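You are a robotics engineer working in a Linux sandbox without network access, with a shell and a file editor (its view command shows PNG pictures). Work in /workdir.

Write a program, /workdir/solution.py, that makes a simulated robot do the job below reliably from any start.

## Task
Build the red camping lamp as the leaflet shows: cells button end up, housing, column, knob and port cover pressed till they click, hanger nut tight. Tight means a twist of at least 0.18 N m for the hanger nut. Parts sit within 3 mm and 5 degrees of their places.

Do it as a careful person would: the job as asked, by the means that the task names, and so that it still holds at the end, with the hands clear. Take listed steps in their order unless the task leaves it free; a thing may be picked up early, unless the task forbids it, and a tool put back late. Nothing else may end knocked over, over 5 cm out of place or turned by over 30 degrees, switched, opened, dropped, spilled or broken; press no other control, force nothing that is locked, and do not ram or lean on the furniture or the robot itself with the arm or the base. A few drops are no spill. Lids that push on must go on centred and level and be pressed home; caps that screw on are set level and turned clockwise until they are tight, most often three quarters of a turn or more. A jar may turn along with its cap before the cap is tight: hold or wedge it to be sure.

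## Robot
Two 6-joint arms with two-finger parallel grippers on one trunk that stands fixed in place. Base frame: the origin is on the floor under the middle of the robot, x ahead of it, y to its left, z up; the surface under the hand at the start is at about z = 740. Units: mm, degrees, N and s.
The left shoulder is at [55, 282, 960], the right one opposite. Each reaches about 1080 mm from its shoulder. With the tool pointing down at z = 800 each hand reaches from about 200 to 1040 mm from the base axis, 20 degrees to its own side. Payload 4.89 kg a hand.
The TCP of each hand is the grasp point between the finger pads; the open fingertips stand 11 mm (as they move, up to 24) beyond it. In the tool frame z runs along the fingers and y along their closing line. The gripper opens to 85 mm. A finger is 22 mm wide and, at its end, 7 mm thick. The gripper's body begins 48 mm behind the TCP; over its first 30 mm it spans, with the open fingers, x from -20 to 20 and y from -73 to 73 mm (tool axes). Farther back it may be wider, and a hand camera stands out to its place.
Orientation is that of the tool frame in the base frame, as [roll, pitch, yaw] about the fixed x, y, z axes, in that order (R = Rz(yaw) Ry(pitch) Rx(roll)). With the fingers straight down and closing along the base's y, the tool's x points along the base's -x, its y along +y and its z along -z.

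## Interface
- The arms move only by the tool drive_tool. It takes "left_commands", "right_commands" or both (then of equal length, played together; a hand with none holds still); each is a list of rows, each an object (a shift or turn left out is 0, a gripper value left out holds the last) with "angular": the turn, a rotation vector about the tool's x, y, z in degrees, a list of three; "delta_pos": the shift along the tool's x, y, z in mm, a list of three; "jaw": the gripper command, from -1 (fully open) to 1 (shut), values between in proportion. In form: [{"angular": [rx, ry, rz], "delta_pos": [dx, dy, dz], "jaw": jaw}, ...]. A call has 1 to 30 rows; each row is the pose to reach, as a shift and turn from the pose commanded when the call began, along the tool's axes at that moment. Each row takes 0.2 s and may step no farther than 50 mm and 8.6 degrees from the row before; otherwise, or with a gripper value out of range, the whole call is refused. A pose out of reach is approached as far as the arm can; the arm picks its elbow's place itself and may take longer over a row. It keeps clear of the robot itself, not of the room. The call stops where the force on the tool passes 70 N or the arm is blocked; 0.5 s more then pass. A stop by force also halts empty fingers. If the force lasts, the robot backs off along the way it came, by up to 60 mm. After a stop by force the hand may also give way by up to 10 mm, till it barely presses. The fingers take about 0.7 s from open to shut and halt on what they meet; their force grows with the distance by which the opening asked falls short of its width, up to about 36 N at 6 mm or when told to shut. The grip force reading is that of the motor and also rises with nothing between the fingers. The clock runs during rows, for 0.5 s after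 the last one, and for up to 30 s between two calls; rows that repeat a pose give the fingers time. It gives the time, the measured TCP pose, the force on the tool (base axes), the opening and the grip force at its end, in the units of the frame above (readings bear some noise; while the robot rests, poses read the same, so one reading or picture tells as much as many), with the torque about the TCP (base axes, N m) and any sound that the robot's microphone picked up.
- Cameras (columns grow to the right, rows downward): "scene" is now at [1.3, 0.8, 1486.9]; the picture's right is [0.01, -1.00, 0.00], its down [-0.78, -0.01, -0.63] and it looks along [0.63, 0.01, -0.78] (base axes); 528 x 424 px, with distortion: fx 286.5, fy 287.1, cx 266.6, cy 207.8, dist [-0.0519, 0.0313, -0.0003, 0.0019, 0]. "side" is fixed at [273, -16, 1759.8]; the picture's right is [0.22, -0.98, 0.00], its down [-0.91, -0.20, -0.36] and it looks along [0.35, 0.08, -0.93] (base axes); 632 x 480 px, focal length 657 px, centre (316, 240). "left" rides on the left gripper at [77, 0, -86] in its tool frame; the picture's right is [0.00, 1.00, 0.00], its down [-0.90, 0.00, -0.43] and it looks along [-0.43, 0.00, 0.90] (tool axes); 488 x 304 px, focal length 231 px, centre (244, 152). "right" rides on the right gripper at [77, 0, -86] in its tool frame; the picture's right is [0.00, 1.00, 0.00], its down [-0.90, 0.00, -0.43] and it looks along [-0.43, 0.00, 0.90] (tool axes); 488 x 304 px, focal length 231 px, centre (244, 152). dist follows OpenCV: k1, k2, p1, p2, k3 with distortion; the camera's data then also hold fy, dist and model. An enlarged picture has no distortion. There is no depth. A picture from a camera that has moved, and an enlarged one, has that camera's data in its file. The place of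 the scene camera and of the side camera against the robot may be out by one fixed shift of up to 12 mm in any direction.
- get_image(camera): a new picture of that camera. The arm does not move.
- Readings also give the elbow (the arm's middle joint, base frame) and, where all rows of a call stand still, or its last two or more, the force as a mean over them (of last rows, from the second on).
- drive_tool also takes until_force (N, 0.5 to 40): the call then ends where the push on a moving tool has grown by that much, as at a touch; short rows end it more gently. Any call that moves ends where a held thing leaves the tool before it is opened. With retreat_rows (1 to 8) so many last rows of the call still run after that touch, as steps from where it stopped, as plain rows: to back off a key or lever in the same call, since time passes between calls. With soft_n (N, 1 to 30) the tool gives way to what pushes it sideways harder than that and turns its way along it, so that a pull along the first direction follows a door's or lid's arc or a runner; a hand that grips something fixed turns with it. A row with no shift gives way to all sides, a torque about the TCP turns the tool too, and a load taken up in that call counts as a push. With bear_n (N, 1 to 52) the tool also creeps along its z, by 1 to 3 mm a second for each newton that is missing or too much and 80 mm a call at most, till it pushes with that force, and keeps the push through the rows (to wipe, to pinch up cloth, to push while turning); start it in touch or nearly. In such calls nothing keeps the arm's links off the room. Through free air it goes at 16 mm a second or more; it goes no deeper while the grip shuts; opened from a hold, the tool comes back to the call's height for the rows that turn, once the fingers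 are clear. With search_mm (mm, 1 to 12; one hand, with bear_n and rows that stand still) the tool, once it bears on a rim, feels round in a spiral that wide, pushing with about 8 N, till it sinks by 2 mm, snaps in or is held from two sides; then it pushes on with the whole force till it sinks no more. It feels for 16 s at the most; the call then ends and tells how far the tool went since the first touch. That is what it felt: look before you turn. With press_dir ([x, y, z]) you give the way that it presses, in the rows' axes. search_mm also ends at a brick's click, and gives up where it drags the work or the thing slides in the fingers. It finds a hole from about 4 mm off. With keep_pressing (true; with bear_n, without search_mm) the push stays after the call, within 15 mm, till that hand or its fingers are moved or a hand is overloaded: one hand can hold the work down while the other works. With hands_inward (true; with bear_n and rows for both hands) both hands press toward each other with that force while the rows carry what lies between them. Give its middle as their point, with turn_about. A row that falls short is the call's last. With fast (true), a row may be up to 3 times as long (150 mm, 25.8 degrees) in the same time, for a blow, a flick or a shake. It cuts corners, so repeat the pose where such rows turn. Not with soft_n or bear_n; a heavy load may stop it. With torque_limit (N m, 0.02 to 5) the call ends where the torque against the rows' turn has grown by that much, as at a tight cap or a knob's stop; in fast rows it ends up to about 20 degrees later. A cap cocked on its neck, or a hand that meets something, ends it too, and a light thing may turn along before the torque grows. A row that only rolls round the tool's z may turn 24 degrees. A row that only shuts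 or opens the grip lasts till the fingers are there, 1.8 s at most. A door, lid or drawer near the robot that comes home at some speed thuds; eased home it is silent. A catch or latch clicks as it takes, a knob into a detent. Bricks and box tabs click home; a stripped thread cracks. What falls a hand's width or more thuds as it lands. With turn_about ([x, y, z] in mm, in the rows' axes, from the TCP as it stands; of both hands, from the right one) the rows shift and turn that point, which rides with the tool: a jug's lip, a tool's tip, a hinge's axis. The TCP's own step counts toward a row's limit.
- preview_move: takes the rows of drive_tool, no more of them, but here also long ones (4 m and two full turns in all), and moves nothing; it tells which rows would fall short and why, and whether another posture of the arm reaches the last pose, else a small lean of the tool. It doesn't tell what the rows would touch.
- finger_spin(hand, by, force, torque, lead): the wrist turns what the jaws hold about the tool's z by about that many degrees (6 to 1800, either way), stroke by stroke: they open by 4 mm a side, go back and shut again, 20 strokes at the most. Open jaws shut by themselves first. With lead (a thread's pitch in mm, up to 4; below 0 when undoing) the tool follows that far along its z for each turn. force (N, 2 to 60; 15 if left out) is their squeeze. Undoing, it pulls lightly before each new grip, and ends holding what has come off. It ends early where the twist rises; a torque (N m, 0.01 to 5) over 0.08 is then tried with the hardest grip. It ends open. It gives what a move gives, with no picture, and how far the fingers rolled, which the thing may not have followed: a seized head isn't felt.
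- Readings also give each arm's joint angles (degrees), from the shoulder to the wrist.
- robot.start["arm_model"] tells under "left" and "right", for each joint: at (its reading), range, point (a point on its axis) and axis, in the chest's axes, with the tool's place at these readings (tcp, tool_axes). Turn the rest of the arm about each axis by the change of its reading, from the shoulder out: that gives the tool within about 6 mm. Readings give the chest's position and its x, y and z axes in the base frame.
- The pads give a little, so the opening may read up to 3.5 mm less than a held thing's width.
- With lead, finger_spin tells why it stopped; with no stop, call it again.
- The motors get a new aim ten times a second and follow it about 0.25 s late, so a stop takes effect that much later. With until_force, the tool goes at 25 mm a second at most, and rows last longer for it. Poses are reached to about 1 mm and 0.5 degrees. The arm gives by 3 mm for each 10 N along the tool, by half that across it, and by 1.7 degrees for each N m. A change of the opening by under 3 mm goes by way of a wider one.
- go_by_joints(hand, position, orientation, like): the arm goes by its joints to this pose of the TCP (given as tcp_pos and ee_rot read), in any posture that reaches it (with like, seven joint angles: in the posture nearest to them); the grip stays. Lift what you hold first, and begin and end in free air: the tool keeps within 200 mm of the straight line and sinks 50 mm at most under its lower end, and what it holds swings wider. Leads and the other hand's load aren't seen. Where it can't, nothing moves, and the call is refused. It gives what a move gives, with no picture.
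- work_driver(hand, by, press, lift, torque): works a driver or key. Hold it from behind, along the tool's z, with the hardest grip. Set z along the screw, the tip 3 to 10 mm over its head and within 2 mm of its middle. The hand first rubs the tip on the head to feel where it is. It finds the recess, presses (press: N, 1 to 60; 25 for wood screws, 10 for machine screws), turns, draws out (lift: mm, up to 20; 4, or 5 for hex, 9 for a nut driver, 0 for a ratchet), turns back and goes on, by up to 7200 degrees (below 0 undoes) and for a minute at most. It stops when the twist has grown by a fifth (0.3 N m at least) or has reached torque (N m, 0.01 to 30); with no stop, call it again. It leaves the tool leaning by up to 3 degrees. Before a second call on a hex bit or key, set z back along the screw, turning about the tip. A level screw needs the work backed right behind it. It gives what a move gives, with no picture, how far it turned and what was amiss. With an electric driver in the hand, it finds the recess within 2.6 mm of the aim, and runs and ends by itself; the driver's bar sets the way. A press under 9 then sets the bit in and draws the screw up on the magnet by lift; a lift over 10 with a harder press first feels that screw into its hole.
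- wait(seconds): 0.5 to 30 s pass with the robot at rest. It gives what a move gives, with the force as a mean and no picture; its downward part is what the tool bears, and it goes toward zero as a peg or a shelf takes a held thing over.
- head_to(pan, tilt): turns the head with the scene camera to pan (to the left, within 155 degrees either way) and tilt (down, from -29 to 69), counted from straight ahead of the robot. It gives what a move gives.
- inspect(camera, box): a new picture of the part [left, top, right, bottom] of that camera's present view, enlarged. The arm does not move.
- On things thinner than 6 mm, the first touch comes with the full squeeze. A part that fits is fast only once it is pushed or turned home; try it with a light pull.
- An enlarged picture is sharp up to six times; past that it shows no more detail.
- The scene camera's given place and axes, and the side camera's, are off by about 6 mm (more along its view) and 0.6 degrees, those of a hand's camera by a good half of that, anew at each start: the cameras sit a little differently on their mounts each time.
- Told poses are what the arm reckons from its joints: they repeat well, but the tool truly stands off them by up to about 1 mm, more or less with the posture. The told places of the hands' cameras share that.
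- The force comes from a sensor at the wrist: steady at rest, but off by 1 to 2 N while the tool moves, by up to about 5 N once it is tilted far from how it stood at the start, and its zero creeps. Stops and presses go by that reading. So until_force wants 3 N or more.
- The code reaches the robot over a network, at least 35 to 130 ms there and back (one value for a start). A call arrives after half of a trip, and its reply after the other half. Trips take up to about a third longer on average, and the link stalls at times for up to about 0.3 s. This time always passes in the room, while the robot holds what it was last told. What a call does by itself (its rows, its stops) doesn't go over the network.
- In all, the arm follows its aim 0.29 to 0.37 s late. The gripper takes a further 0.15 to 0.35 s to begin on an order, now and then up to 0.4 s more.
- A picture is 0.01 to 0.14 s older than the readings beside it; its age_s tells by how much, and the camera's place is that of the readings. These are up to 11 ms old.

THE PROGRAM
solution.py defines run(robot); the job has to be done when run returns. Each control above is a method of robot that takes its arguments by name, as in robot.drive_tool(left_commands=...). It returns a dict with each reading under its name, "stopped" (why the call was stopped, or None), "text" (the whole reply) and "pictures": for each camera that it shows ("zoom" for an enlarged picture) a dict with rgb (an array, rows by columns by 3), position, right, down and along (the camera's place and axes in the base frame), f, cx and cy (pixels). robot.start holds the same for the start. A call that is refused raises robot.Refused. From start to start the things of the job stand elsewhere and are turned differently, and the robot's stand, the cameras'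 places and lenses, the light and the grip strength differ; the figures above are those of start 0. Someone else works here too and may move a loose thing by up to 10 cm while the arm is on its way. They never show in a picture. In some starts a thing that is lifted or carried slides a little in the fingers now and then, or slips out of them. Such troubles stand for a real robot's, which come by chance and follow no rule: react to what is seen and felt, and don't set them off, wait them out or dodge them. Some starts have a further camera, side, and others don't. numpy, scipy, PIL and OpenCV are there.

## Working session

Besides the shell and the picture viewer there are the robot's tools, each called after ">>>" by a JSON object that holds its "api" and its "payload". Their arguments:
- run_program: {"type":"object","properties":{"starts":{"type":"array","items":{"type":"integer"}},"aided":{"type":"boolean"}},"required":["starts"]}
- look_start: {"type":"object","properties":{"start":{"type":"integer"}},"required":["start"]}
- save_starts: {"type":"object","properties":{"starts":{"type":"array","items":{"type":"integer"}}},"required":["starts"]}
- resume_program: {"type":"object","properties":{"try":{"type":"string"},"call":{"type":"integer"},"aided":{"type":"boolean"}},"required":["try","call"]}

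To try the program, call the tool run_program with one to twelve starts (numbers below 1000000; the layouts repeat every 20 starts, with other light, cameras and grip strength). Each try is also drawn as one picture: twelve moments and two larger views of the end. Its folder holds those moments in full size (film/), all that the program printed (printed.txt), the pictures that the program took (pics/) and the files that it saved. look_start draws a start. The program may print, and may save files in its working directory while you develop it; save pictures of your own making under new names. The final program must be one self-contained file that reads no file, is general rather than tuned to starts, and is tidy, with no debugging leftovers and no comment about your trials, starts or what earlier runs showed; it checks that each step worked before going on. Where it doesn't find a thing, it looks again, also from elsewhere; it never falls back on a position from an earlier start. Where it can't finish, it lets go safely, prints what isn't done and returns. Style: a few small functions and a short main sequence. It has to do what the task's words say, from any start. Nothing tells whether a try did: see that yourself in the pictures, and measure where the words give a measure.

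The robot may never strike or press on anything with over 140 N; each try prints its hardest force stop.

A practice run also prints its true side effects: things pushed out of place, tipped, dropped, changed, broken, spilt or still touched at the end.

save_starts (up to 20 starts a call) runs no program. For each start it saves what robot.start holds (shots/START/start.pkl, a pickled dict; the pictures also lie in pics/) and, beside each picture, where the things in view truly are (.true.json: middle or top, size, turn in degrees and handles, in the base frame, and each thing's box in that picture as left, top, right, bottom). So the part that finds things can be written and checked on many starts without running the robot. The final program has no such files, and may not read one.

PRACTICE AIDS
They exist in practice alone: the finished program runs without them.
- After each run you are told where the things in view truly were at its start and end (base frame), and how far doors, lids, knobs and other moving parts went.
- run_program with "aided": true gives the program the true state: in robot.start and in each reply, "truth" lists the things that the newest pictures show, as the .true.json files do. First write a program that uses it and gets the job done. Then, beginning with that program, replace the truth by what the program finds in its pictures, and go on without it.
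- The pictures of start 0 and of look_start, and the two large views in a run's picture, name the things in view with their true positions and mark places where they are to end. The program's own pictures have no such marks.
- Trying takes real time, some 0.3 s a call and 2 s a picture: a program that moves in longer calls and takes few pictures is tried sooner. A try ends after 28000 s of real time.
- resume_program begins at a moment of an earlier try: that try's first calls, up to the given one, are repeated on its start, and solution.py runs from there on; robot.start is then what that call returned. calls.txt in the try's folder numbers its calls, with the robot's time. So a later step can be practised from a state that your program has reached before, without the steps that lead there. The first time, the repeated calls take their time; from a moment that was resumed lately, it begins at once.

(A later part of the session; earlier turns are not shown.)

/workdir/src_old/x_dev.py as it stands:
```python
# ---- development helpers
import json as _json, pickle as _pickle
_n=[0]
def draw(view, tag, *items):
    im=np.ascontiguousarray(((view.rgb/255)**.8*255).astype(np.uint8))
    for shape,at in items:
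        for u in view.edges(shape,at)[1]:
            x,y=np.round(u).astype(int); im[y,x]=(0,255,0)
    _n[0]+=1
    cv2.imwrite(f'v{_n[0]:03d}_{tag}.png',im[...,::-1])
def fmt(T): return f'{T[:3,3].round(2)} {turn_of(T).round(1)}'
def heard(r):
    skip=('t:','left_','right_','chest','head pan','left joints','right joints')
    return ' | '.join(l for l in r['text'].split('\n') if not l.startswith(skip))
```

View /workdir/runs/017_start41/film.png

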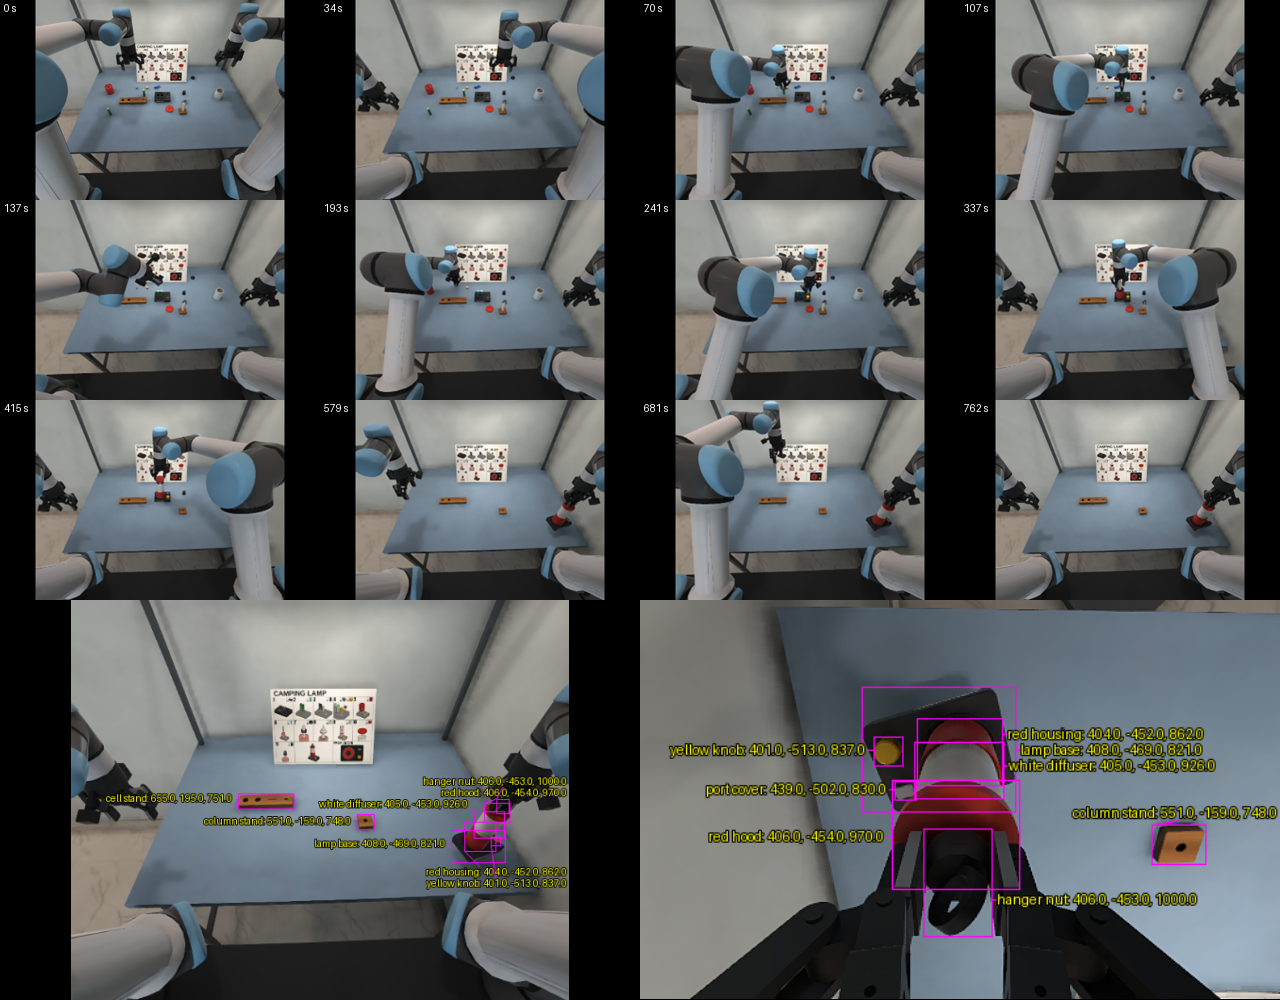

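```bash
cd /workdir && cat mk.sh && wc -l src/*.py && cat src/a_geo.py src/b_parts.py
```

```text
#!/bin/bash
# mk.sh final | mk.sh [experiment.py key=value ...]
if [ "$1" = final ]; then cat src/[a-g]_*.py > solution.py; else
f=${1:-/dev/null}; shift
cat src/[a-g]_*.py src/x_dev.py $f > solution.py
for kv in "$@"; do sed -i "s/__${kv%%=*}__/${kv#*=}/g" solution.py; done; fi
python3 -c "import solution"
  168 src/a_geo.py
   97 src/b_parts.py
  242 src/c_see.py
  189 src/d_hand.py
  102 src/e_bench.py
  296 src/f_steps.py
   41 src/g_main.py
   54 src/x_dev.py
 1189 total
"""Builds the camping lamp. Lengths are in mm, angles in degrees, poses are 4 x 4 matrices."""
from collections import namedtuple
from dataclasses import dataclass, field
from functools import cached_property, lru_cache, partial
from itertools import product

import cv2
import numpy as np
from numpy.linalg import inv, norm
from scipy.spatial import ConvexHull
from scipy.spatial.transform import Rotation

TABLE = 740.0


class Failed(Exception):
    """A step did not work."""


# ---------------------------------------------------------------- poses and shapes

def pose(shift=(0, 0, 0), turn=(0, 0, 0)):
    matrix = np.eye(4)
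    matrix[:3, :3] = Rotation.from_rotvec(turn, degrees=True).as_matrix()
    matrix[:3, 3] = shift
    return matrix


def level(shift, yaw=0.0):
    return pose(shift, (0, 0, yaw))


def yaws(step, span=360):
    return [level((0, 0, 0), yaw) for yaw in range(0, span, step)]


def top_down(place, yaw=0.0):
    """The pose of a tool that points straight down."""
    return level(place, yaw) @ pose(turn=(0, 180, 0))


def raised(frame, by):
    return pose((0, 0, by)) @ frame


def apply(frame, points):
    return np.asarray(points, float) @ frame[:3, :3].T + frame[:3, 3]


def turn_of(frame):
    return Rotation.from_matrix(frame[:3, :3]).as_rotvec(degrees=True)


def apart(first, second):
    """The distance and the angle between two poses."""
    change = inv(first) @ second
    return np.array([norm(change[:3, 3]), norm(turn_of(change))])


def heading(vector):
    return np.degrees(np.arctan2(vector[1], vector[0]))


def circle(radius, z, x=0.0, y=0.0, corners=40):
    angles = np.arange(corners) * 2 * np.pi / corners
    return np.c_[x + radius * np.cos(angles), y + radius * np.sin(angles), np.full(corners, z)]


def oblong(width, depth, z, x=0.0, y=0.0, rounding=0.0):
    points = []
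    for quarter, (sx, sy) in enumerate([(1, 1), (-1, 1), (-1, -1), (1, -1)]):
        for angle in (quarter + np.linspace(0, 1, 5 if rounding else 1)) * np.pi / 2:
            points.append([x + sx * (width / 2 - rounding) + rounding * np.cos(angle),
                           y + sy * (depth / 2 - rounding) + rounding * np.sin(angle), z])
    return np.array(points)


def cylinder(radius, bottom, top, top_radius=None, **place):
    return circle(radius, bottom, **place), circle(top_radius or radius, top, **place)


def block(width, depth, bottom, top, **place):
    return oblong(width, depth, bottom, **place), oblong(width, depth, top, **place)


def upright(outline):
    """Stands a level outline up in the x-z plane: y becomes z and z becomes -y."""
    return apply(pose(turn=(90, 0, 0)), outline)


class Shape:
    """Convex solids, each between two outlines, and further outlines that show on them."""

    def __init__(self, solids, marks=()):
        self.solids, self.marks = list(solids), list(marks)
        self.corners = np.vstack([np.vstack(solid) for solid in self.solids])
        self.size = np.ptp(self.corners, axis=0).max()
        self.planes = [np.unique(ConvexHull(np.vstack(solid)).equations.round(4), axis=0)
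                       for solid in self.solids]

    @cached_property
    def points(self):
        """Points along all edges of the solids."""
        lines = [(line, np.roll(line, -1, 0)) for solid in self.solids for line in solid] + self.solids
        return np.vstack([np.linspace(start, end, int(norm(end - start, axis=1).max() / 6) + 2).reshape(-1, 3)
                          for start, end in lines])

    def joined(self, other, at):
        return Shape(self.solids + [[apply(at, line) for line in solid] for solid in other.solids],
                     self.marks + [apply(at, line) for line in other.marks])

    def distance(self, points):
        """How far each point lies outside the shape, at the least."""
        return np.min([(points @ p[:, :3].T + p[:, 3]).max(1) for p in self.planes], axis=0)

    def hides(self, points, eye, margin=-0.15):
        """Which points lie behind or inside the shape, seen from the eye."""
        hidden = np.zeros(len(points), bool)
        for planes in self.planes:
            rate = (eye - points) @ planes[:, :3].T + 1e-9
            meets = (margin - points @ planes[:, :3].T - planes[:, 3]) / rate
            enters, leaves = np.where(rate < 0, meets, 0), np.where(rate > 0, meets, 1)
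            hidden |= enters.max(1).clip(0) < leaves.min(1)
        return hidden

    def edges(self, eye, step):
        """Points on the edges that the eye sees, and the edges' directions there."""
        lines = [line for solid in self.solids for line in solid] + self.marks
        starts, ends = list(lines), [np.roll(line, -1, 0) for line in lines]
        for low, high in self.solids:
            facing = (np.cross(np.roll(low, -1, 0) - low, high - low) * (eye - low)).sum(1) > 0
            border = facing != np.roll(facing, 1)
            starts.append(low[border])
            ends.append(high[border])
        starts = np.vstack(starts)
        spans = np.vstack(ends) - starts
        lengths = norm(spans, axis=1)
        total = np.r_[0, lengths.cumsum()]
        along = np.arange(step / 2, total[-1], step)
        index = np.searchsorted(total, along) - 1
        ways = spans[index] / lengths[index, None]
        points = starts[index] + ways * (along - total[index])[:, None]
        seen = ~self.hides(points, eye)
        return points[seen], ways[seen]


def crowding(shape, at, others, room=15.0):
    """A cost for coming nearer to the others (shapes with poses) than this; infinite where they touch."""
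    cost = 0.0
    corners = apply(at, shape.corners)
    for other, frame in others:
        box = apply(frame, other.corners)
        if max((box.min(0) - corners.max(0)).max(), (corners.min(0) - box.max(0)).max()) < room:
            gap = min(room, other.distance(apply(inv(frame) @ at, shape.points)).min(),
                      shape.distance(apply(inv(at) @ frame, other.points)).min())
            cost += (room / gap - 1) if gap > 1 else np.inf
    return cost


def best(rated):
    """Of pairs of a rating and a value, the one with the highest rating."""
    return max(rated, key=lambda pair: pair[0])


def cheapest(options, cost):
    """The option with the least cost, or None if all costs are infinite."""
    return best([(-np.inf, None)] + [(-cost(option), option) for option in options])[1]

# ---------------------------------------------------------------- the things on the table
# Each shape has its origin under its middle and z up, as it stands in the finished lamp.

AXIS = -18.0
ROUND = 15
LEAFLET = Shape([(oblong(420, 193, 0), oblong(420, 4, 265))])
CELL_STAND = Shape([block(200, 50, 0, 21)])
COLUMN_STAND = Shape([block(50, 50, 0, 15)])
BASE = Shape([block(120, 86, 3, 25, rounding=7), cylinder(2.9, 25, 35, x=40, y=-20, corners=16)],
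             [circle(33.5, 32, AXIS), circle(9.65, 25, AXIS - 12.5, 7), circle(9.65, 25, AXIS + 12.5, 7),
              oblong(30.7, 2.6, 25, AXIS, -14.4), oblong(12.7, 5.15, 25, 40, 20)])
CELL = Shape([cylinder(9.15, 0.5, 64.3)], [circle(7.3, 65), circle(3.7, 65.5)])
BOARD = Shape([block(30, 1.8, 0, 56), block(14, 9.8, 39, 53)],
              [upright(oblong(8, 10, 2.9, -7, 28)), upright(oblong(7, 6, 2.9, 6.5, 28))]
              + [upright(oblong(2.4, 7.4, 0.95, x, 4)) for x in np.arange(-11, 12, 4.4)])
COVER = Shape([block(11.8, 4.4, 0, 7.5), block(18, 12, 7.8, 16, rounding=2.6)],
              [oblong(16, 10, 17, rounding=1.6)])
KNOB = Shape([cylinder(10.5, 0, 14.5)], [circle(9, 16), circle(3.2, 0)])
HOUSING = Shape([cylinder(29, 0, 65)], [circle(27.6, 65)])
COLUMN = Shape([cylinder(5.9, 0, 9), cylinder(8.95, 9, 84.2), cylinder(2.9, 84.2, 104.5, corners=16)],
               [circle(8.2, 85)])
RING = Shape([cylinder(18, 0, 12)], [circle(9.75, 0), circle(9.75, 12)])
CONE = Shape([cylinder(21, 0, 8), cylinder(21, 8, 19, 12.5)], [circle(9.8, 0), circle(9.8, 19)])
DIFFUSER = Shape([cylinder(26, 0, 74)], [circle(23.4, 0), circle(23.4, 74)])
HOOD = Shape([cylinder(29, 0, 8), cylinder(29, 8, 12, 10)], [circle(4.6, 0), circle(3.7, 12)])
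NUT = Shape([cylinder(14.05, 0, 12, corners=12), [upright(line) for line in cylinder(12, -3, 3, y=25.5)]],
            [upright(circle(8, side, y=25.5)) for side in (-3, 3)])

# Blueness, greenness and brightness, as logarithms against the table's.
COLOURS = {"dark": (-0.15, -0.02, -1.1), "pale": (-0.2, -0.01, -0.05), "green": (0.05, 0.4, -0.3),
           "blue": (0.55, -0.03, -0.4), "red": (-1.2, -0.45, -0.9), "yellow": (-1.3, 0.4, 0.1),
           "brown": (-1.0, 0.03, -0.5)}
PALE, WARM = 1, (4, 5, 6)

# How a thing may rest: its turn from upright, and how high over the table.
STANDS, OVERTURNED, LIES = ((0, 0, 0), 0), ((180, 0, 0), 0), ((90, 0, 0), 0)
ON_END, IN_STAND, FRONT_UP, FRONT_DOWN = ((0, 90, 0), 0), ((0, 0, 0), 7), ((-84, 0, 0), 0), ((84, 0, 0), 0)


@dataclass(eq=False)
class Thing:
    name: str
    shape: Shape
    colours: tuple
    symmetry: int  # the least turn about its z after which it looks the same
    rests: tuple  # the likeliest first
    at: np.ndarray = field(default=None, init=False)

    @property
    def corners(self):
        return apply(self.at, self.shape.corners)

    @property
    def middle(self):
        return (self.corners.min(0) + self.corners.max(0)) / 2

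    def ways_to_rest(self):
        """For each rest, its odds and its poses at all yaws, with the middle over the origin."""
        for turn, height in self.rests:
            corners = apply(pose(turn=turn), self.shape.corners)
            low, high = corners.min(0), corners.max(0)
            rest = pose((*-(low + high)[:2] / 2, TABLE + height - min(0, low[2])), turn)
            odds = 1.3 if (turn, height) == self.rests[0] else 1
            yield odds, [at @ rest for at in yaws(15, self.symmetry if abs(rest[2, 2]) > 0.9 else 360)]


@dataclass(eq=False)
class Part(Thing):
    seat: tuple  # where its origin belongs on the base
    entry: float  # how far over its seat it first meets the lamp
    grip: float  # how far over its origin the fingertips hold it for mounting
    clicks: bool = False

    @property
    def turns(self):
        """The turns about its z in which it can be gripped and mounted."""
        return yaws(ROUND if self.shape is NUT else self.symmetry)


def parts_in_order():
    """The parts in the order of the leaflet."""
    tumbles = (STANDS, OVERTURNED, LIES)
    return [
        Part("first cell", CELL, ("green",), ROUND, tumbles, (AXIS - 12.5, 7, 5.5), 19.5, 48),
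        Part("second cell", CELL, ("green",), ROUND, tumbles, (AXIS + 12.5, 7, 5.5), 19.5, 48),
        Part("board", BOARD, ("blue",), 360, (FRONT_UP, FRONT_DOWN), (AXIS, -14.4, 9.5), 15.5, 40),
        Part("port cover", COVER, ("pale", "dark"), 180, (*tumbles, ON_END), (40, 20, 19), 6, 10, clicks=True),
        Part("knob", KNOB, ("yellow",), ROUND, tumbles, (40, -20, 26), 10, 8, clicks=True),
        Part("housing", HOUSING, ("red",), ROUND, tumbles, (AXIS, 0, 26.3), 48, 42, clicks=True),
        Part("column", COLUMN, ("pale",), ROUND, (IN_STAND, STANDS, LIES), (AXIS, 0, 77.3), 9, 58, clicks=True),
        Part("ring", RING, ("dark",), ROUND, (STANDS, LIES), (AXIS, 0, 86.2), 96, 4),
        Part("cone", CONE, ("pale", "dark"), ROUND, (STANDS, OVERTURNED), (AXIS, 0, 98.2), 84, 2),
        Part("diffuser", DIFFUSER, ("pale", "dark"), ROUND, (STANDS, LIES), (AXIS, 0, 86.2), 96, 52),
        Part("hood", HOOD, ("red",), ROUND, (STANDS, OVERTURNED), (AXIS, 0, 161), 21, 2),
        Part("nut", NUT, ("dark",), 180, (STANDS, LIES, ON_END), (AXIS, 0, 179.8), 3, 3),
    ]
```

```bash
cd /workdir && cat src/d_hand.py src/e_bench.py
```

```text
# ---------------------------------------------------------------- the hands

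CLEARANCE = 9.0  # by how much the open fingers are wider than a part
CAMERA = pose((77, 0, -86), (0, -25.57, 0)) @ pose(turn=(0, 0, 90))


def tip(opening):
    """How far the fingertips stand beyond the TCP."""
    return np.sqrt(57.5 ** 2 - (opening / 2 - 5.65) ** 2) - 33.65


def pads(opening):
    outline = np.vstack([oblong(22, 37.4, 0, rounding=5)[:10], oblong(22, 37.4, 0)[2:]])
    faces = [(-opening / 2 - 6.7, -opening / 2 - 0.1), (opening / 2 + 0.1, opening / 2 + 6.7)]
    return Shape([[upright(outline + [0, tip(opening) - 18.7, face]) for face in pair] for pair in faces])


@lru_cache(None)
def fingers(opening):
    """The pads with what carries them."""
    backs = [block(15, 8, -50, tip(opening) - 5, y=side * (opening / 2 + 10)) for side in (-1, 1)]
    links = [block(36, 36, -60, tip(opening) - 38, y=side * (opening / 2 + 18)) for side in (-1, 1)]
    return Shape(pads(opening).solids + backs + links)


@lru_cache(None)
def gripper(opening):
    """The whole hand, with its camera and the wrist."""
    return Shape(fingers(opening).solids + [block(40, 146, -78, -48), block(152, 76, -150, -70, x=19),
                                            cylinder(48, -300, -150, corners=12)])


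def axes_of(picture):
    frame = pose(picture["position"])
    frame[:3, :3] = Rotation.from_matrix(np.c_[picture["right"], picture["down"], picture["along"]]).as_matrix()
    return frame


def between(start, end, step):
    """Poses from after the start to the end, at most so many mm and 8 degrees apart."""
    change = inv(start) @ end
    shift, turn = change[:3, 3], turn_of(change)
    count = int(max(norm(shift) / step, norm(turn) / 8)) + 1
    return [start @ pose(shift * k / count, turn * k / count) for k in range(1, count + 1)]


def jaw_for(opening):
    return float(np.clip(1 - (opening + 0.3) / 42.6, -1, 1)) if opening else 1.0


class Hand:
    def __init__(self, robot, name):
        self.robot, self.name = robot, name
        self.side = 1 if name == "left" else -1
        self.shoulder = np.add(robot.start["chest position"], robot.start["arm_model"][name]["point"][0])
        self.home = top_down((400, 450 * self.side, 1000))
        self.mount = CAMERA
        self.part = self.hold = self.width = None
        self.read(robot.start, top_down((0, 0, 0)))

    def read(self, reply, aim):
        """Takes in the readings. Their angles are coarse, so the aim's turn counts where they agree."""
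        self.reply = reply
        self.tool = pose(reply[self.name + "_tcp_pos"])
        self.tool[:3, :3] = Rotation.from_euler("xyz", reply[self.name + "_ee_rot"], degrees=True).as_matrix()
        if norm(turn_of(inv(aim) @ self.tool)) < 0.8:
            self.tool[:3, :3] = aim[:3, :3]
        self.opening = reply[self.name + "_opening"]
        self.force = np.array(reply[self.name + "_wrist_force"])
        return reply

    @property
    def held(self):
        """The pose of the part in the hand."""
        return self.tool @ self.hold

    @property
    def bulk(self):
        """The shape of the hand with what it holds."""
        shape = gripper(round(self.opening))
        return shape.joined(self.part.shape, self.hold) if self.part else shape

    def posture(self, tool):
        """For a pose of the tool: the arm's stretch, the sine of the wrist's bend and the last joint's angle."""
        wrist = apply(tool, (0, 0, -242)) - self.shoulder
        heading = np.arctan2(wrist[1], wrist[0]) + self.side * np.arcsin(min(1, 133 / norm(wrist[:2])))
        across = np.array([-np.sin(heading), np.cos(heading), 0])
        link = np.cross(tool[:3, 2], across)
        stretch = norm(wrist + self.side * 133 * across - 100 * link / norm(link))
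        return stretch, norm(link), np.degrees(np.arctan2(link @ tool[:3, 1], -link @ tool[:3, 0]))

    def reaches(self, tool):
        stretch, bend, roll = self.posture(tool)
        return 220 < stretch < 805 and bend > 0.4 and abs(roll) < 170

    def effort(self, tool):
        """A cost for the turn of the last joint to this pose; infinite where it is out of reach."""
        roll = self.posture(tool)[2]
        return abs(roll) / 150 + abs(roll - self.posture(self.tool)[2]) / 300 if self.reaches(tool) else np.inf

    def swing(self, start, end):
        """Poses from the start to the end, along which the last joint turns evenly."""
        first, last = self.posture(start)[2], self.posture(end)[2]
        count = int(max(norm(end[:3, 3] - start[:3, 3]) / 44, abs(last - first) / 6.5,
                        norm(end[:3, 2] - start[:3, 2]) * 13)) + 1
        path = [start]
        for share in np.arange(1, count + 1) / count:
            mixed = start + share * (end - start)
            lean = Rotation.align_vectors([mixed[:3, 2]], [path[-1][:3, 2]])[0]
            tool = pose(mixed[:3, 3])
            tool[:3, :3] = lean.as_matrix() @ path[-1][:3, :3]
            path.append(tool @ level((0, 0, 0), first + share * (last - first) - self.posture(tool)[2]))
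        return path[1:]

    def drive(self, rows, aim=None, **options):
        reply = self.robot.drive_tool(**{self.name + "_commands": rows}, **options)
        self.read(reply, self.tool if aim is None else aim)
        if self.part and self.opening < self.width - 5:
            part, self.part = self.part, None
            raise Failed(f"the {part.name} slipped out")
        return reply

    def move(self, *goals, step=45, opening=None, **options):
        """Goes through these poses in straight lines. Only a touch that was asked for may stop it."""
        path = [self.tool]
        for goal in goals:
            path += between(path[-1], goal, step)
        path = path[1:] + [path[-1]]
        jaw = {} if opening is None else {"jaw": jaw_for(opening)}
        origin = self.tool
        for first in range(0, len(path), 20):
            changes = [inv(origin) @ goal for goal in path[first:first + 20]]
            rows = [{"delta_pos": list(change[:3, 3]), "angular": list(turn_of(change)), **jaw} for change in changes]
            origin = origin @ changes[-1]
            if self.drive(rows, origin, **options)["stopped"]:
                if "until_force" in options:
                    return
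                raise Failed(self.reply["stopped"])

    def feel(self, goal):
        """Goes slowly to the goal or to a touch."""
        self.move(goal, step=4, until_force=4)

    def set_opening(self, opening):
        self.drive([{"jaw": jaw_for(opening)}])

    def take(self, part, at, width):
        """Shuts the fingers on the part at this pose."""
        self.set_opening(0)
        if not width - 4 < self.opening < width + 2:
            self.set_opening(width + CLEARANCE)
            raise Failed(f"the fingers missed the {part.name}")
        self.part, self.hold, self.width = part, inv(self.tool) @ at, width

    def let_go(self, top):
        """Opens the fingers a little and lifts them over this height."""
        self.part = None
        self.set_opening(self.opening + CLEARANCE)
        lowest = apply(self.tool, pads(self.opening).corners)[:, 2].min()
        self.move(raised(self.tool, max(0, top + 15 - lowest)), step=15)

    def picture(self, box):
        """An enlarged picture from the hand's camera."""
        picture = self.robot.inspect(camera=self.name, box=[int(side) for side in box])["pictures"]["zoom"]
        self.tool[:3, :3] = axes_of(picture)[:3, :3] @ CAMERA[:3, :3].T
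        return View(picture, self.tool @ self.mount, [(fingers(round(self.opening, 1)), self.tool.copy())])

    def look(self, points, margin, blockers=()):
        """A picture of these points and a margin round them."""
        local = apply(inv(self.tool @ self.mount), points)
        pixels = local[:, :2] / local[:, 2:].clip(20) * 231 + [244, 152]
        border = 231 * margin / local[:, 2].clip(20).min()
        view = self.picture([*(pixels.min(0) - border).clip(0, [448, 264]),
                             *(pixels.max(0) + border).clip(40, [488, 304])])
        view.blockers += blockers
        return view

    def calibrate(self):
        """Finds how the camera truly sits on the hand, from the open fingers in its picture."""
        shape = pads(self.opening)
        view = self.look(apply(self.tool, shape.corners), 7)
        view.blockers.clear()
        change = coarse_fit(view, shape, self.tool, view.camera, grid(range(-7, 8), range(-7, 8), range(-6, 7, 2)), 0.5)
        seen, share, _ = fit(view, shape, self.tool, view.camera, (4, 4, 4, 0.3, 0.3, 0.3), change)
        if share < 0.5:
            raise Failed(f"the {self.name} camera doesn't see its fingers")
        self.mount = inv(seen) @ view.camera


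# ---------------------------------------------------------------- the table

class Bench:
    """The two hands, and what is known of the things on the table."""

    def __init__(self, robot):
        self.hands = Hand(robot, "left"), Hand(robot, "right")
        self.leaflet = Thing("leaflet", LEAFLET, ("pale", "dark", "red"), 180, (STANDS,))
        self.lamp = Thing("base", BASE, ("dark",), 360, (STANDS,))
        self.parts = parts_in_order()
        # In the order of the search: what is large or plain in colour comes first.
        self.things = [self.leaflet, self.lamp, Thing("cell stand", CELL_STAND, ("brown",), 180, (STANDS,)),
                       *sorted(self.parts, key=lambda part: (part.shape is CONE or part.shape is COVER, -part.shape.size)),
                       Thing("column stand", COLUMN_STAND, ("brown",), 90, (STANDS,))]

    def other(self, hand):
        return self.hands[hand is self.hands[0]]

    def holder(self, part):
        return next((hand for hand in self.hands if hand.part is part), None)

    def obstacles(self, *but):
        return [(thing.shape, thing.at) for thing in self.things
                if thing.at is not None and thing not in but and not self.holder(thing)]

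    def overhead(self, hand, tool, shape):
        """The tool's pose when lifted over all but the leaflet, and drawn in as far as the reach requires."""
        top = max([TABLE + 110] + [apply(at, other.corners)[:, 2].max() for other, at in self.obstacles(self.leaflet)])
        tool = raised(tool, max(0, top + 25 - apply(tool, shape.corners)[:, 2].min()))
        inward = (hand.shoulder - tool[:3, 3]) * [1, 1, 0]
        poses = [pose(inward * pull / norm(inward)) @ tool for pull in range(0, 200, 20)]
        return next(filter(hand.reaches, poses), tool)

    def travel(self, hand, goal, opening=None):
        """Goes up, across and down to the goal, well clear of everything."""
        shape, other = hand.bulk, self.other(hand)
        obstacles = self.obstacles() + [(other.bulk, other.tool)]
        start, end = self.overhead(hand, hand.tool, shape), self.overhead(hand, goal, shape)
        detours = [top_down((x, y * hand.side, max(start[2, 3], end[2, 3]))) for x, y in ((480, 150), (600, 400))]
        routes = [hand.swing(start, end)] + [hand.swing(start, via) + hand.swing(via, end) for via in detours]
        route = cheapest(routes, lambda route: sum(
            0.05 + crowding(shape, tool, obstacles, 22) if hand.reaches(tool) else np.inf for tool in route))
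        if route is None:
            raise Failed(f"the {hand.name} hand finds no free way")
        hand.move(start, *route, goal, opening=opening)

    def park(self, hand):
        if apart(hand.tool, hand.home)[0] > 20:
            self.travel(hand, hand.home)

    def visit(self, hand, goal, opening=None):
        """Travels to the goal with the other hand out of the way."""
        self.park(self.other(hand))
        self.travel(hand, goal, opening)

    def sweep(self, yaw):
        """Pictures of the whole table from high up."""
        views = []
        for hand in self.hands:
            for x, y in ((470, 400), (620, 400), (760, 400), (760, 130), (620, 130), (470, 130)):
                station = top_down((x, y * hand.side, 1040), yaw)
                if hand.reaches(station) and not hand.part:
                    self.visit(hand, station, 85)
                    views.append(hand.picture((50, 0, 438, 242)))
        return views

    def survey(self, *wanted):
        """Finds the things on the table, looking from other sides while a wanted one is missing."""
        views = []
        for yaw in (0, 110, -110):
            views += self.sweep(yaw)
            table = np.vstack([view.table_points() for view in views])
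            for view in views:
                view.begin_search(table)
            for thing in self.things:
                if not self.holder(thing):
                    self.spot(views, thing)
            missing = [thing.name for thing in wanted if thing.at is None]
            if not missing:
                return
        raise Failed("not found: " + ", ".join(missing))

    def spot(self, views, thing):
        """Finds the thing, and keeps others from being sought in its place."""
        thing.at = find(views, thing)
        if thing.at is not None:
            for view in views:
                view.block(thing.shape, thing.at)

    def examine(self, hand, thing):
        """Finds from close by how the thing rests."""
        found = recognise(hand.look(thing.corners, 14, self.obstacles(thing)), thing)
        if found.share < 0.55:
            raise Failed(f"the {thing.name} is not where it was")
        thing.at = cheapest([found.at @ turn for turn in yaws(thing.symmetry)], lambda at: apart(at, thing.at)[1])

    def add(self, part, at):
        """Takes the part at this pose as a piece of the lamp."""
        self.things.remove(part)
        self.lamp.shape = self.lamp.shape.joined(part.shape, inv(self.lamp.at) @ at)
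        self.lamp.colours += part.colours
```

```bash
cd /workdir && cat src/f_steps.py src/g_main.py src/x_dev.py
```

```text
# ---------------------------------------------------------------- getting a part into a hand

Grasp = namedtuple("Grasp", "tool width")  # the tool's pose in the part's frame, and the width between the pads


def grasp_at(part, tips):
    """The grasp with the fingertips at this pose in the part's frame."""
    points = apply(inv(tips), part.shape.points)
    width = 2 * np.abs(points[(np.abs(points[:, 0]) < 11) & (points[:, 2] < 0), 1]).max()
    return Grasp(tips @ pose((0, 0, -tip(width))), width)


def mounting_grasps(part):
    """From the part's upper end. The board is held off its middle, so that the fingers pass the cells."""
    tips = top_down((0, -3, part.grip), 90) if part.shape is BOARD else top_down((0, 0, part.grip))
    return [grasp_at(part, turn @ tips) for turn in part.turns]


def passing_grasps(part):
    """From above, on the lower end of a part that lies or is overturned."""
    hilt = part.grip - 3.5 if part.grip >= 8 else 7
    if part.at[2, 2] < -0.7:
        return [grasp_at(part, turn @ pose((0, 0, min(hilt, 15)))) for turn in yaws(min(part.symmetry, 90))]
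    x, y, z = apply(part.at, (0, 0, min(hilt - 11, part.shape.size / 2)))
    place = x, y, max(TABLE + 1.2, z - 12)
    return [grasp_at(part, inv(part.at) @ top_down(place, heading(part.at[:, 2]) + yaw)) for yaw in (0, 180)]


def shifting_grasps(part):
    """Round the part's middle, leaning if need be."""
    standing = part.at[2, 2] > 0.7
    height = part.at[2, 3] + part.grip if standing else part.middle[2] - 12
    place = level((*part.middle[:2], max(TABLE + 3.5, height)), heading(part.at[:, 0 if abs(part.at[2, 2]) > 0.7 else 2]))
    step = 15 if standing and len(part.turns) > 2 else 90
    grasps = [grasp_at(part, inv(part.at) @ place @ turn @ pose(turn=(0, 180 + lean, 0)))
              for turn in yaws(step) for lean in (0, -20, 20, -35, 35)]
    return [grasp for grasp in grasps if grasp.width < 70]


def hover(part, grasp):
    """The tool's pose over the part, from where it looks at it."""
    tool = part.at @ grasp.tool
    return raised(tool, max(part.corners[:, 2].max() + 35, TABLE + 90) + tip(grasp.width) - tool[2, 3])


def grasp_cost(bench, hand, part, grasp):
    tool = part.at @ grasp.tool
    if not (hand.reaches(tool) and hand.reaches(hover(part, grasp))):
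        return np.inf
    return (hand.effort(tool) + 10 * (1 + tool[2, 2]) - tool[1, 3] * hand.side / 300
            + crowding(gripper(round(grasp.width + CLEARANCE)), tool, bench.obstacles(part)))


def seat_cost(bench, hand, part, hold, seat):
    """The cost of bringing the part, held like this, to its seat at this turn."""
    tool = lowest_pose(bench, bench.lamp.at @ seat @ inv(hold))
    if not (hand.reaches(tool) and hand.reaches(raised(tool, part.entry + 25))):
        return np.inf
    effort = hand.posture(tool)[2] / 30 if part.shape is NUT else hand.effort(tool)
    return effort + crowding(gripper(round(np.ptp(part.shape.corners[:, 1]) + CLEARANCE)), tool, bench.obstacles(part))


def seats(part):
    return [pose(part.seat) @ turn for turn in part.turns]


def lowest_pose(bench, tool):
    """The tool's pose, or as near to it as the lamp's top lets the palm come."""
    return raised(tool, max(0, bench.lamp.corners[:, 2].max() - 44 - tool[2, 3]))


def can_mount(bench, hand, part):
    hold = inv(mounting_grasps(part)[0].tool)
    return any(seat_cost(bench, hand, part, hold, seat) < np.inf for seat in seats(part))


def plan_pick(bench, part):
    """A hand, its grasp, and what it has to do with the part before that can be mounted."""
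    mounters = [hand for hand in bench.hands if can_mount(bench, hand, part)]
    if not mounters:
        raise Failed(f"no hand can bring the {part.name} to the lamp")
    direct = ((mounters, mounting_grasps, None) if part.at[2, 2] > 0.7 else
              ([bench.other(hand) for hand in mounters], passing_grasps, hand_over))
    for hands, grasps, sequel in (direct, (bench.hands, shifting_grasps, set_down)):
        choice = cheapest(product(hands, grasps(part)), lambda choice: grasp_cost(bench, choice[0], part, choice[1]))
        if choice:
            return *choice, sequel
    raise Failed(f"no hand can get at the {part.name}")


def pick(bench, part):
    """Lifts the part. Gives the hand and what it has to do next."""
    for _ in range(3):
        hand, grasp, sequel = plan_pick(bench, part)
        expected = part.at
        bench.visit(hand, hover(part, grasp), grasp.width + CLEARANCE)
        bench.examine(hand, part)
        if (apart(expected, part.at) < (8, 12)).all() and grasp_cost(bench, hand, part, grasp) < np.inf:
            break
    else:
        raise Failed(f"the {part.name} looks different each time")
    tool = part.at @ grasp.tool
    hand.move(raised(tool, part.corners[:, 2].max() + 6 + tip(grasp.width) - tool[2, 3]))
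    hand.feel(tool)
    if hand.tool[2, 3] > tool[2, 3] + 2:
        raise Failed(f"the fingers met something over the {part.name}")
    hand.take(part, part.at, grasp.width)
    hand.move(raised(hand.tool, 25), step=10)
    return hand, sequel


def check_hold(hand):
    """Measures how the part sits in the fingers."""
    shape = hand.part.shape
    view = hand.look(apply(hand.held, shape.corners), 8)
    pivot = hand.tool @ pose((0, 0, tip(hand.opening) - 5))
    change = coarse_fit(view, shape, hand.held, pivot, grid(x=range(-5, 6), z=range(-4, 11), ry=range(-12, 13, 2)), 0.6)
    kept = fit(view, shape, hand.held, pivot, (0.4, 0.3, 0.5, 0.3, 0.5, 0.5))
    slid = fit(view, shape, hand.held, pivot, (3, 0.3, 3, 0.5, 4, 2), change)
    found = kept if kept.share > slid.share - 0.08 else slid
    if found.share < 0.45:
        raise Failed(f"the {hand.part.name} doesn't show in the hand")
    hand.hold = inv(hand.tool) @ found.at


def set_down(bench, hand):
    """Puts the part down, as it rested before, at a free place that both hands reach."""
    part, room = hand.part, Shape([cylinder(30, 0, 120, corners=12)])
    places = [pose((x, y, TABLE)) for x in range(420, 700, 20) for y in range(-200, 201, 20)]
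    place = cheapest(places, lambda place: crowding(room, place, bench.obstacles(), 70) + max(
        other.effort(place @ top_down((0, 0, 150))) for other in bench.hands) / 10)
    if place is None:
        raise Failed(f"there is no room to put the {part.name} down")
    rest = pose((*-part.middle[:2], -TABLE)) @ part.at
    at = cheapest([place @ turn @ rest for turn in yaws(30)], lambda at: hand.effort(at @ inv(hand.hold)) + crowding(
        hand.bulk, at @ inv(hand.hold), bench.obstacles()))
    bench.visit(hand, raised(at @ inv(hand.hold), 20))
    check_hold(hand)
    hand.move(raised(at @ inv(hand.hold), 6))
    hand.feel(raised(hand.tool, -18))
    part.at = hand.held
    hand.let_go(part.corners[:, 2].max())


def meeting(giver, taker, grasp):
    """The giver's pose in free air in which both hands are at ease for the taker's grasp."""
    def cost(tool):
        other = tool @ giver.hold @ grasp.tool
        bend = min(giver.posture(tool)[1], taker.posture(other)[1])
        return giver.effort(tool) + taker.effort(other) + 20 * other[2, 2] - 5 * bend

    lean = np.degrees(np.arccos((giver.hold @ grasp.tool)[2, 2].clip(-1, 1))) / 2
    return cheapest([level((520, 0, 1050), yaw) @ pose(turn=(-lean * giver.side, 0, 0)) @ top_down((0, 0, 25), roll)
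                     for yaw in range(-45, 46, 15) for roll in range(0, 360, 15)], cost)


def hand_over(bench, giver):
    """Passes the part to the other hand, which takes it from its upper end."""
    part, taker = giver.part, bench.other(giver)
    grasp = cheapest(mounting_grasps(part), lambda grasp: crowding(
        gripper(round(grasp.width + CLEARANCE)), giver.hold @ grasp.tool, [(gripper(round(giver.opening)), np.eye(4))]))
    offer = grasp and meeting(giver, taker, grasp)
    if offer is None:
        raise Failed(f"the {part.name} can't be passed on")
    bench.visit(giver, offer)
    check_hold(giver)
    bench.travel(taker, giver.held @ grasp.tool @ pose((0, 0, -45)), grasp.width + CLEARANCE + 3)
    shape = part.shape.joined(pads(giver.opening), inv(giver.hold))
    view = taker.look(apply(giver.held, part.shape.corners), 15, [(fingers(round(giver.opening)), giver.tool)])
    pivot = pose(apply(giver.held, part.shape.corners.mean(0)))
    change = coarse_fit(view, shape, giver.held, pivot, grid(*[range(-3, 4)] * 3), 0.6)
    found = fit(view, shape, giver.held, pivot, (1.2, 1.2, 1.2, 0.4, 0.4, 0.4), change)
    if found.share < 0.4:
        raise Failed(f"the {taker.name} hand doesn't see the {part.name}")
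    taker.move(found.at @ grasp.tool @ pose((0, 0, -22)))
    taker.feel(found.at @ grasp.tool)
    taker.take(part, found.at, grasp.width)
    giver.part = None
    giver.set_opening(giver.opening + CLEARANCE + 5)
    giver.move(giver.tool @ pose((0, 0, -70)), step=20)
    bench.park(giver)


def fetch(bench, part):
    """Gets the part into a hand that can mount it."""
    for _ in range(3):
        hand, sequel = pick(bench, part)
        if sequel:
            sequel(bench, hand)
        if bench.holder(part):
            return
    raise Failed(f"the {part.name} can't be gripped for mounting")


# ---------------------------------------------------------------- mounting

def check_lamp(bench, hand, reach):
    """Measures where the lamp stands, within so many mm of where it stood."""
    lamp = bench.lamp
    view = hand.look(lamp.corners, 5, bench.obstacles(lamp) + [(hand.part.shape, hand.held)])
    found = settle(view, lamp.shape, lamp.at, reach, reach / 2)
    found = fit(view, lamp.shape, found.at, pose(found.at[:3, 3]), (2, 2, 1, 0, 0, 2), reaches=(0.8, 0.5, 0.3))
    if found.share < 0.5:
        raise Failed("the lamp is not where it was")
    lamp.at = found.at


def line_up(bench, hand):
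    """Brings the part just over its place on the lamp. Gives the tool's pose for the part in its seat."""
    part = hand.part
    seat = cheapest(seats(part), lambda seat: seat_cost(bench, hand, part, hand.hold, seat))
    if seat is None:
        raise Failed(f"the {hand.name} hand can't bring the {part.name} to the lamp")

    def over(height):
        return raised(bench.lamp.at @ seat @ inv(hand.hold), height)

    high = bench.overhead(hand, over(part.entry + 25), hand.bulk)
    if apart(high, over(part.entry + 25))[0] > 20:
        bench.visit(hand, high)
        check_lamp(bench, hand, 8)
        hand.move(over(part.entry + 25))
    else:
        bench.visit(hand, over(part.entry + 25))
    check_hold(hand)
    check_lamp(bench, hand, 5)
    hand.move(over(part.entry + 10), step=20)
    for height in (6, 3):
        goal = over(part.entry + height)
        if norm((goal - hand.tool)[:2, 3]) < 0.45:
            goal[:2, 3] = hand.tool[:2, 3]
        hand.move(goal)
    return over(0)


def insert(bench, hand, search):
    """Lowers the part into its seat and presses it home."""
    part, seated = hand.part, line_up(bench, hand)
    lowest = lowest_pose(bench, raised(seated, -8))
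    hand.feel(raised(hand.tool, lowest[2, 3] - hand.tool[2, 3]))
    clicked = "snap" in hand.reply["text"]
    if lowest[2, 3] < seated[2, 3]:
        caught = hand.tool[2, 3] - seated[2, 3] > 0.6 * part.entry
        options = {"search_mm": 4} if search and caught else {}
        for force in (10, 20, 30):
            clicked |= "snap" in hand.drive([{}] * 6, bear_n=force, **options)["text"]
            if clicked or not part.clicks or hand.tool[2, 3] - seated[2, 3] > 3:
                break
    short = hand.tool[2, 3] - max(seated[2, 3], lowest[2, 3])
    if part.clicks and not clicked or not part.clicks and short > 3:
        raise Failed(f"the {part.name} didn't go home")


def twist(hand, angle, **options):
    """Turns the tool clockwise about its z, for positive angles."""
    rows = [{"angular": [0, 0, turned]} for turned in np.linspace(0, angle, int(abs(angle) / 23) + 2)[1:]]
    hand.drive(rows + rows[-1:], **options)


def tighten(hand):
    """Screws the nut down, stroke by stroke, till it takes well over the twist that counts as tight."""
    nut, start, width = hand.part, hand.tool[2, 3], hand.width
    for _ in range(24):
        torque, room = abs(hand.reply[hand.name + "_moment"][2]), 165 - hand.posture(hand.tool)[2]
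        if torque > 0.3:
            break
        if room < 20:
            at, hand.part = hand.held, None
            height = hand.tool[2, 3]
            hand.set_opening(width + CLEARANCE)
            hand.move(raised(hand.tool, height - hand.tool[2, 3]))
            twist(hand, -330)
            hand.take(nut, at, width)
        elif torque > 0.12:
            twist(hand, 10, bear_n=30)
        else:
            twist(hand, room, bear_n=22, torque_limit=0.1)
    else:
        raise Failed("the nut doesn't get tight")


def mount(bench, hand, search):
    part = hand.part
    insert(bench, hand, search)
    if part.shape is NUT:
        tighten(hand)
    at = cheapest([bench.lamp.at @ seat for seat in seats(part)], lambda at: apart(at, hand.held)[1])
    hand.let_go(max(bench.lamp.corners[:, 2].max(), apply(at, part.shape.corners)[:, 2].max()))
    part.at = at
    if part.shape is not NUT:
        view = hand.look(part.corners, 8, bench.obstacles(part))
        found = fit(view, part.shape, at, at, (1, 1, 1, 1, 1, 1))
        if found.share < 0.4 or (apart(at, found.at) > (3, 5)).any():
            raise Failed(f"the {part.name} doesn't show in its seat")
    bench.add(part, at)

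# ---------------------------------------------------------------- the job

def find_lamp(bench, *wanted):
    """Surveys the table and takes a close look at the lamp."""
    bench.survey(bench.leaflet, bench.lamp, *wanted)
    poses = [(hand, top_down((*bench.lamp.middle[:2], bench.lamp.corners[:, 2].max() + 100), yaw))
             for hand in bench.hands if not hand.part for yaw in (0, 45, -45)]
    choice = cheapest(poses, lambda choice: choice[0].effort(choice[1]) - choice[1][1, 3] * choice[0].side / 300
                      + crowding(gripper(85), choice[1], bench.obstacles()))
    if choice:
        bench.visit(*choice, 85)
        bench.examine(choice[0], bench.lamp)


def build_in(bench, part):
    """Fetches and mounts the part; after a mishap it looks at everything anew and tries again."""
    for attempt in range(5):
        try:
            if attempt or part.at is None:
                find_lamp(bench, part)
            if not bench.holder(part):
                fetch(bench, part)
            return mount(bench, bench.holder(part), search=attempt > 0)
        except Failed as mishap:
            print(f"{part.name}: {mishap}")
    raise Failed(f"the {part.name} is not mounted")


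def run(robot):
    bench = Bench(robot)
    try:
        for hand in bench.hands:
            bench.travel(hand, hand.home, 85)
            hand.calibrate()
        for part in bench.parts:
            build_in(bench, part)
        print("The lamp is built.")
    except Failed as mishap:
        print(f"Stopped: {mishap}. Not mounted:", ", ".join(part.name for part in bench.parts if part in bench.things))
    for hand in bench.hands:
        bench.park(hand)


# ---- development helpers
import sys as _sys
np.set_printoptions(suppress=True,linewidth=200)
_n=[0]; _t=[0]; _drawn=set(); _DRAW=True
def draw(view, tag, *items):
    if not _DRAW: return
    im=np.ascontiguousarray(((view.rgb/255)**.8*255).astype(np.uint8))
    for shape,at in items:
        for u in view.edges(shape,at)[1]:
            x,y=np.round(u).astype(int); im[y,x]=(0,255,0)
    _n[0]+=1
    cv2.imwrite(f'v{_n[0]:03d}_{tag}.jpg',im[...,::-1])
def fmt(T): return f'{T[:3,3].round(2)} {turn_of(T).round(1)}'
def heard(r):
    skip=('t:','left_','right_','chest','head pan','left joints','right joints')
    return ' | '.join(l for l in r['text'].split('\n') if not l.startswith(skip))
_log=open('log.txt','w') if __name__!='solution' else _sys.stdout
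def log(*a): print(f'{_t[0]:6.1f}',*a,file=_log,flush=True)
_print=print
def print(*a,**k):
    if 'file' not in k and _log is not _sys.stdout: _print(f'{_t[0]:6.1f} >>>',*a,file=_log,flush=True)
    _print(*a,**k)
_fit=fit
def fit(view,shape,at,*a,**k):
    r=_fit(view,shape,at,*a,**k); who=_sys._getframe(1).f_code.co_name
    if who!='settle':
        log('   fit',who,'change',(r.at-at)[:3,3].round(2),turn_of(r.at@inv(at)).round(1),'share',round(r.share,2),r.merit); draw(view,who,(shape,r.at))
    return r
_rec=recognise
def recognise(view,thing):
    r=_rec(view,thing); log('   recognise',thing.name,fmt(r.at),'off',(r.at-thing.at)[:3,3].round(1),round(r.share,2),r.merit); draw(view,'rec_'+thing.name.split()[-1],(thing.shape,r.at)); return r
_drive=Hand.drive
def _d(self,rows,aim=None,**o):
    try: return _drive(self,rows,aim,**o)
    finally:
        r=self.reply; _t[0]=r['t']; h=heard(r); who=_sys._getframe(1).f_code.co_name
        err=None if aim is None else (self.tool-aim)[:3,3]
        if o or h or who!='move' or norm(err)>1.5:
            log('     ',self.name[0],who,o,self.tool[:3,3].round(1),'' if err is None else f'err {err.round(1)}','roll',round(self.posture(self.tool)[2]),'F',self.force,'Mz',r[self.name+'_moment'][2],'w',self.opening,h[:230])
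Hand.drive=_d
_plan=plan_pick
def plan_pick(b,p):
    h,g,s=_plan(b,p); T=p.at@g.tool
    log('  plan',p.name,h.name,s and s.__name__,'w',round(g.width,1),'lean',round(np.degrees(np.arccos(np.clip(-T[2,2],-1,1)))),'cost',round(grasp_cost(b,h,p,g),1),'at',p.middle.round()); return h,g,s
_lu=line_up
def line_up(b,h):
    r=_lu(b,h); log('  lined up',h.part.name,'seat z',r[2,3].round(1),'err',(h.tool-r)[:2,3].round(2),'hold',fmt(h.hold),'lamp',fmt(b.lamp.at)); return r
_sv=Bench.survey
def _s(self,*w):
    try: _sv(self,*w)
    finally: log('  survey',' '.join(f"{t.name.split()[-1][:5]}{'None' if t.at is None else t.middle[:2].round().astype(int)}"+('' if t.at is None or t.at[2,2]>.7 else '!') for t in self.things))
Bench.survey=_s
```

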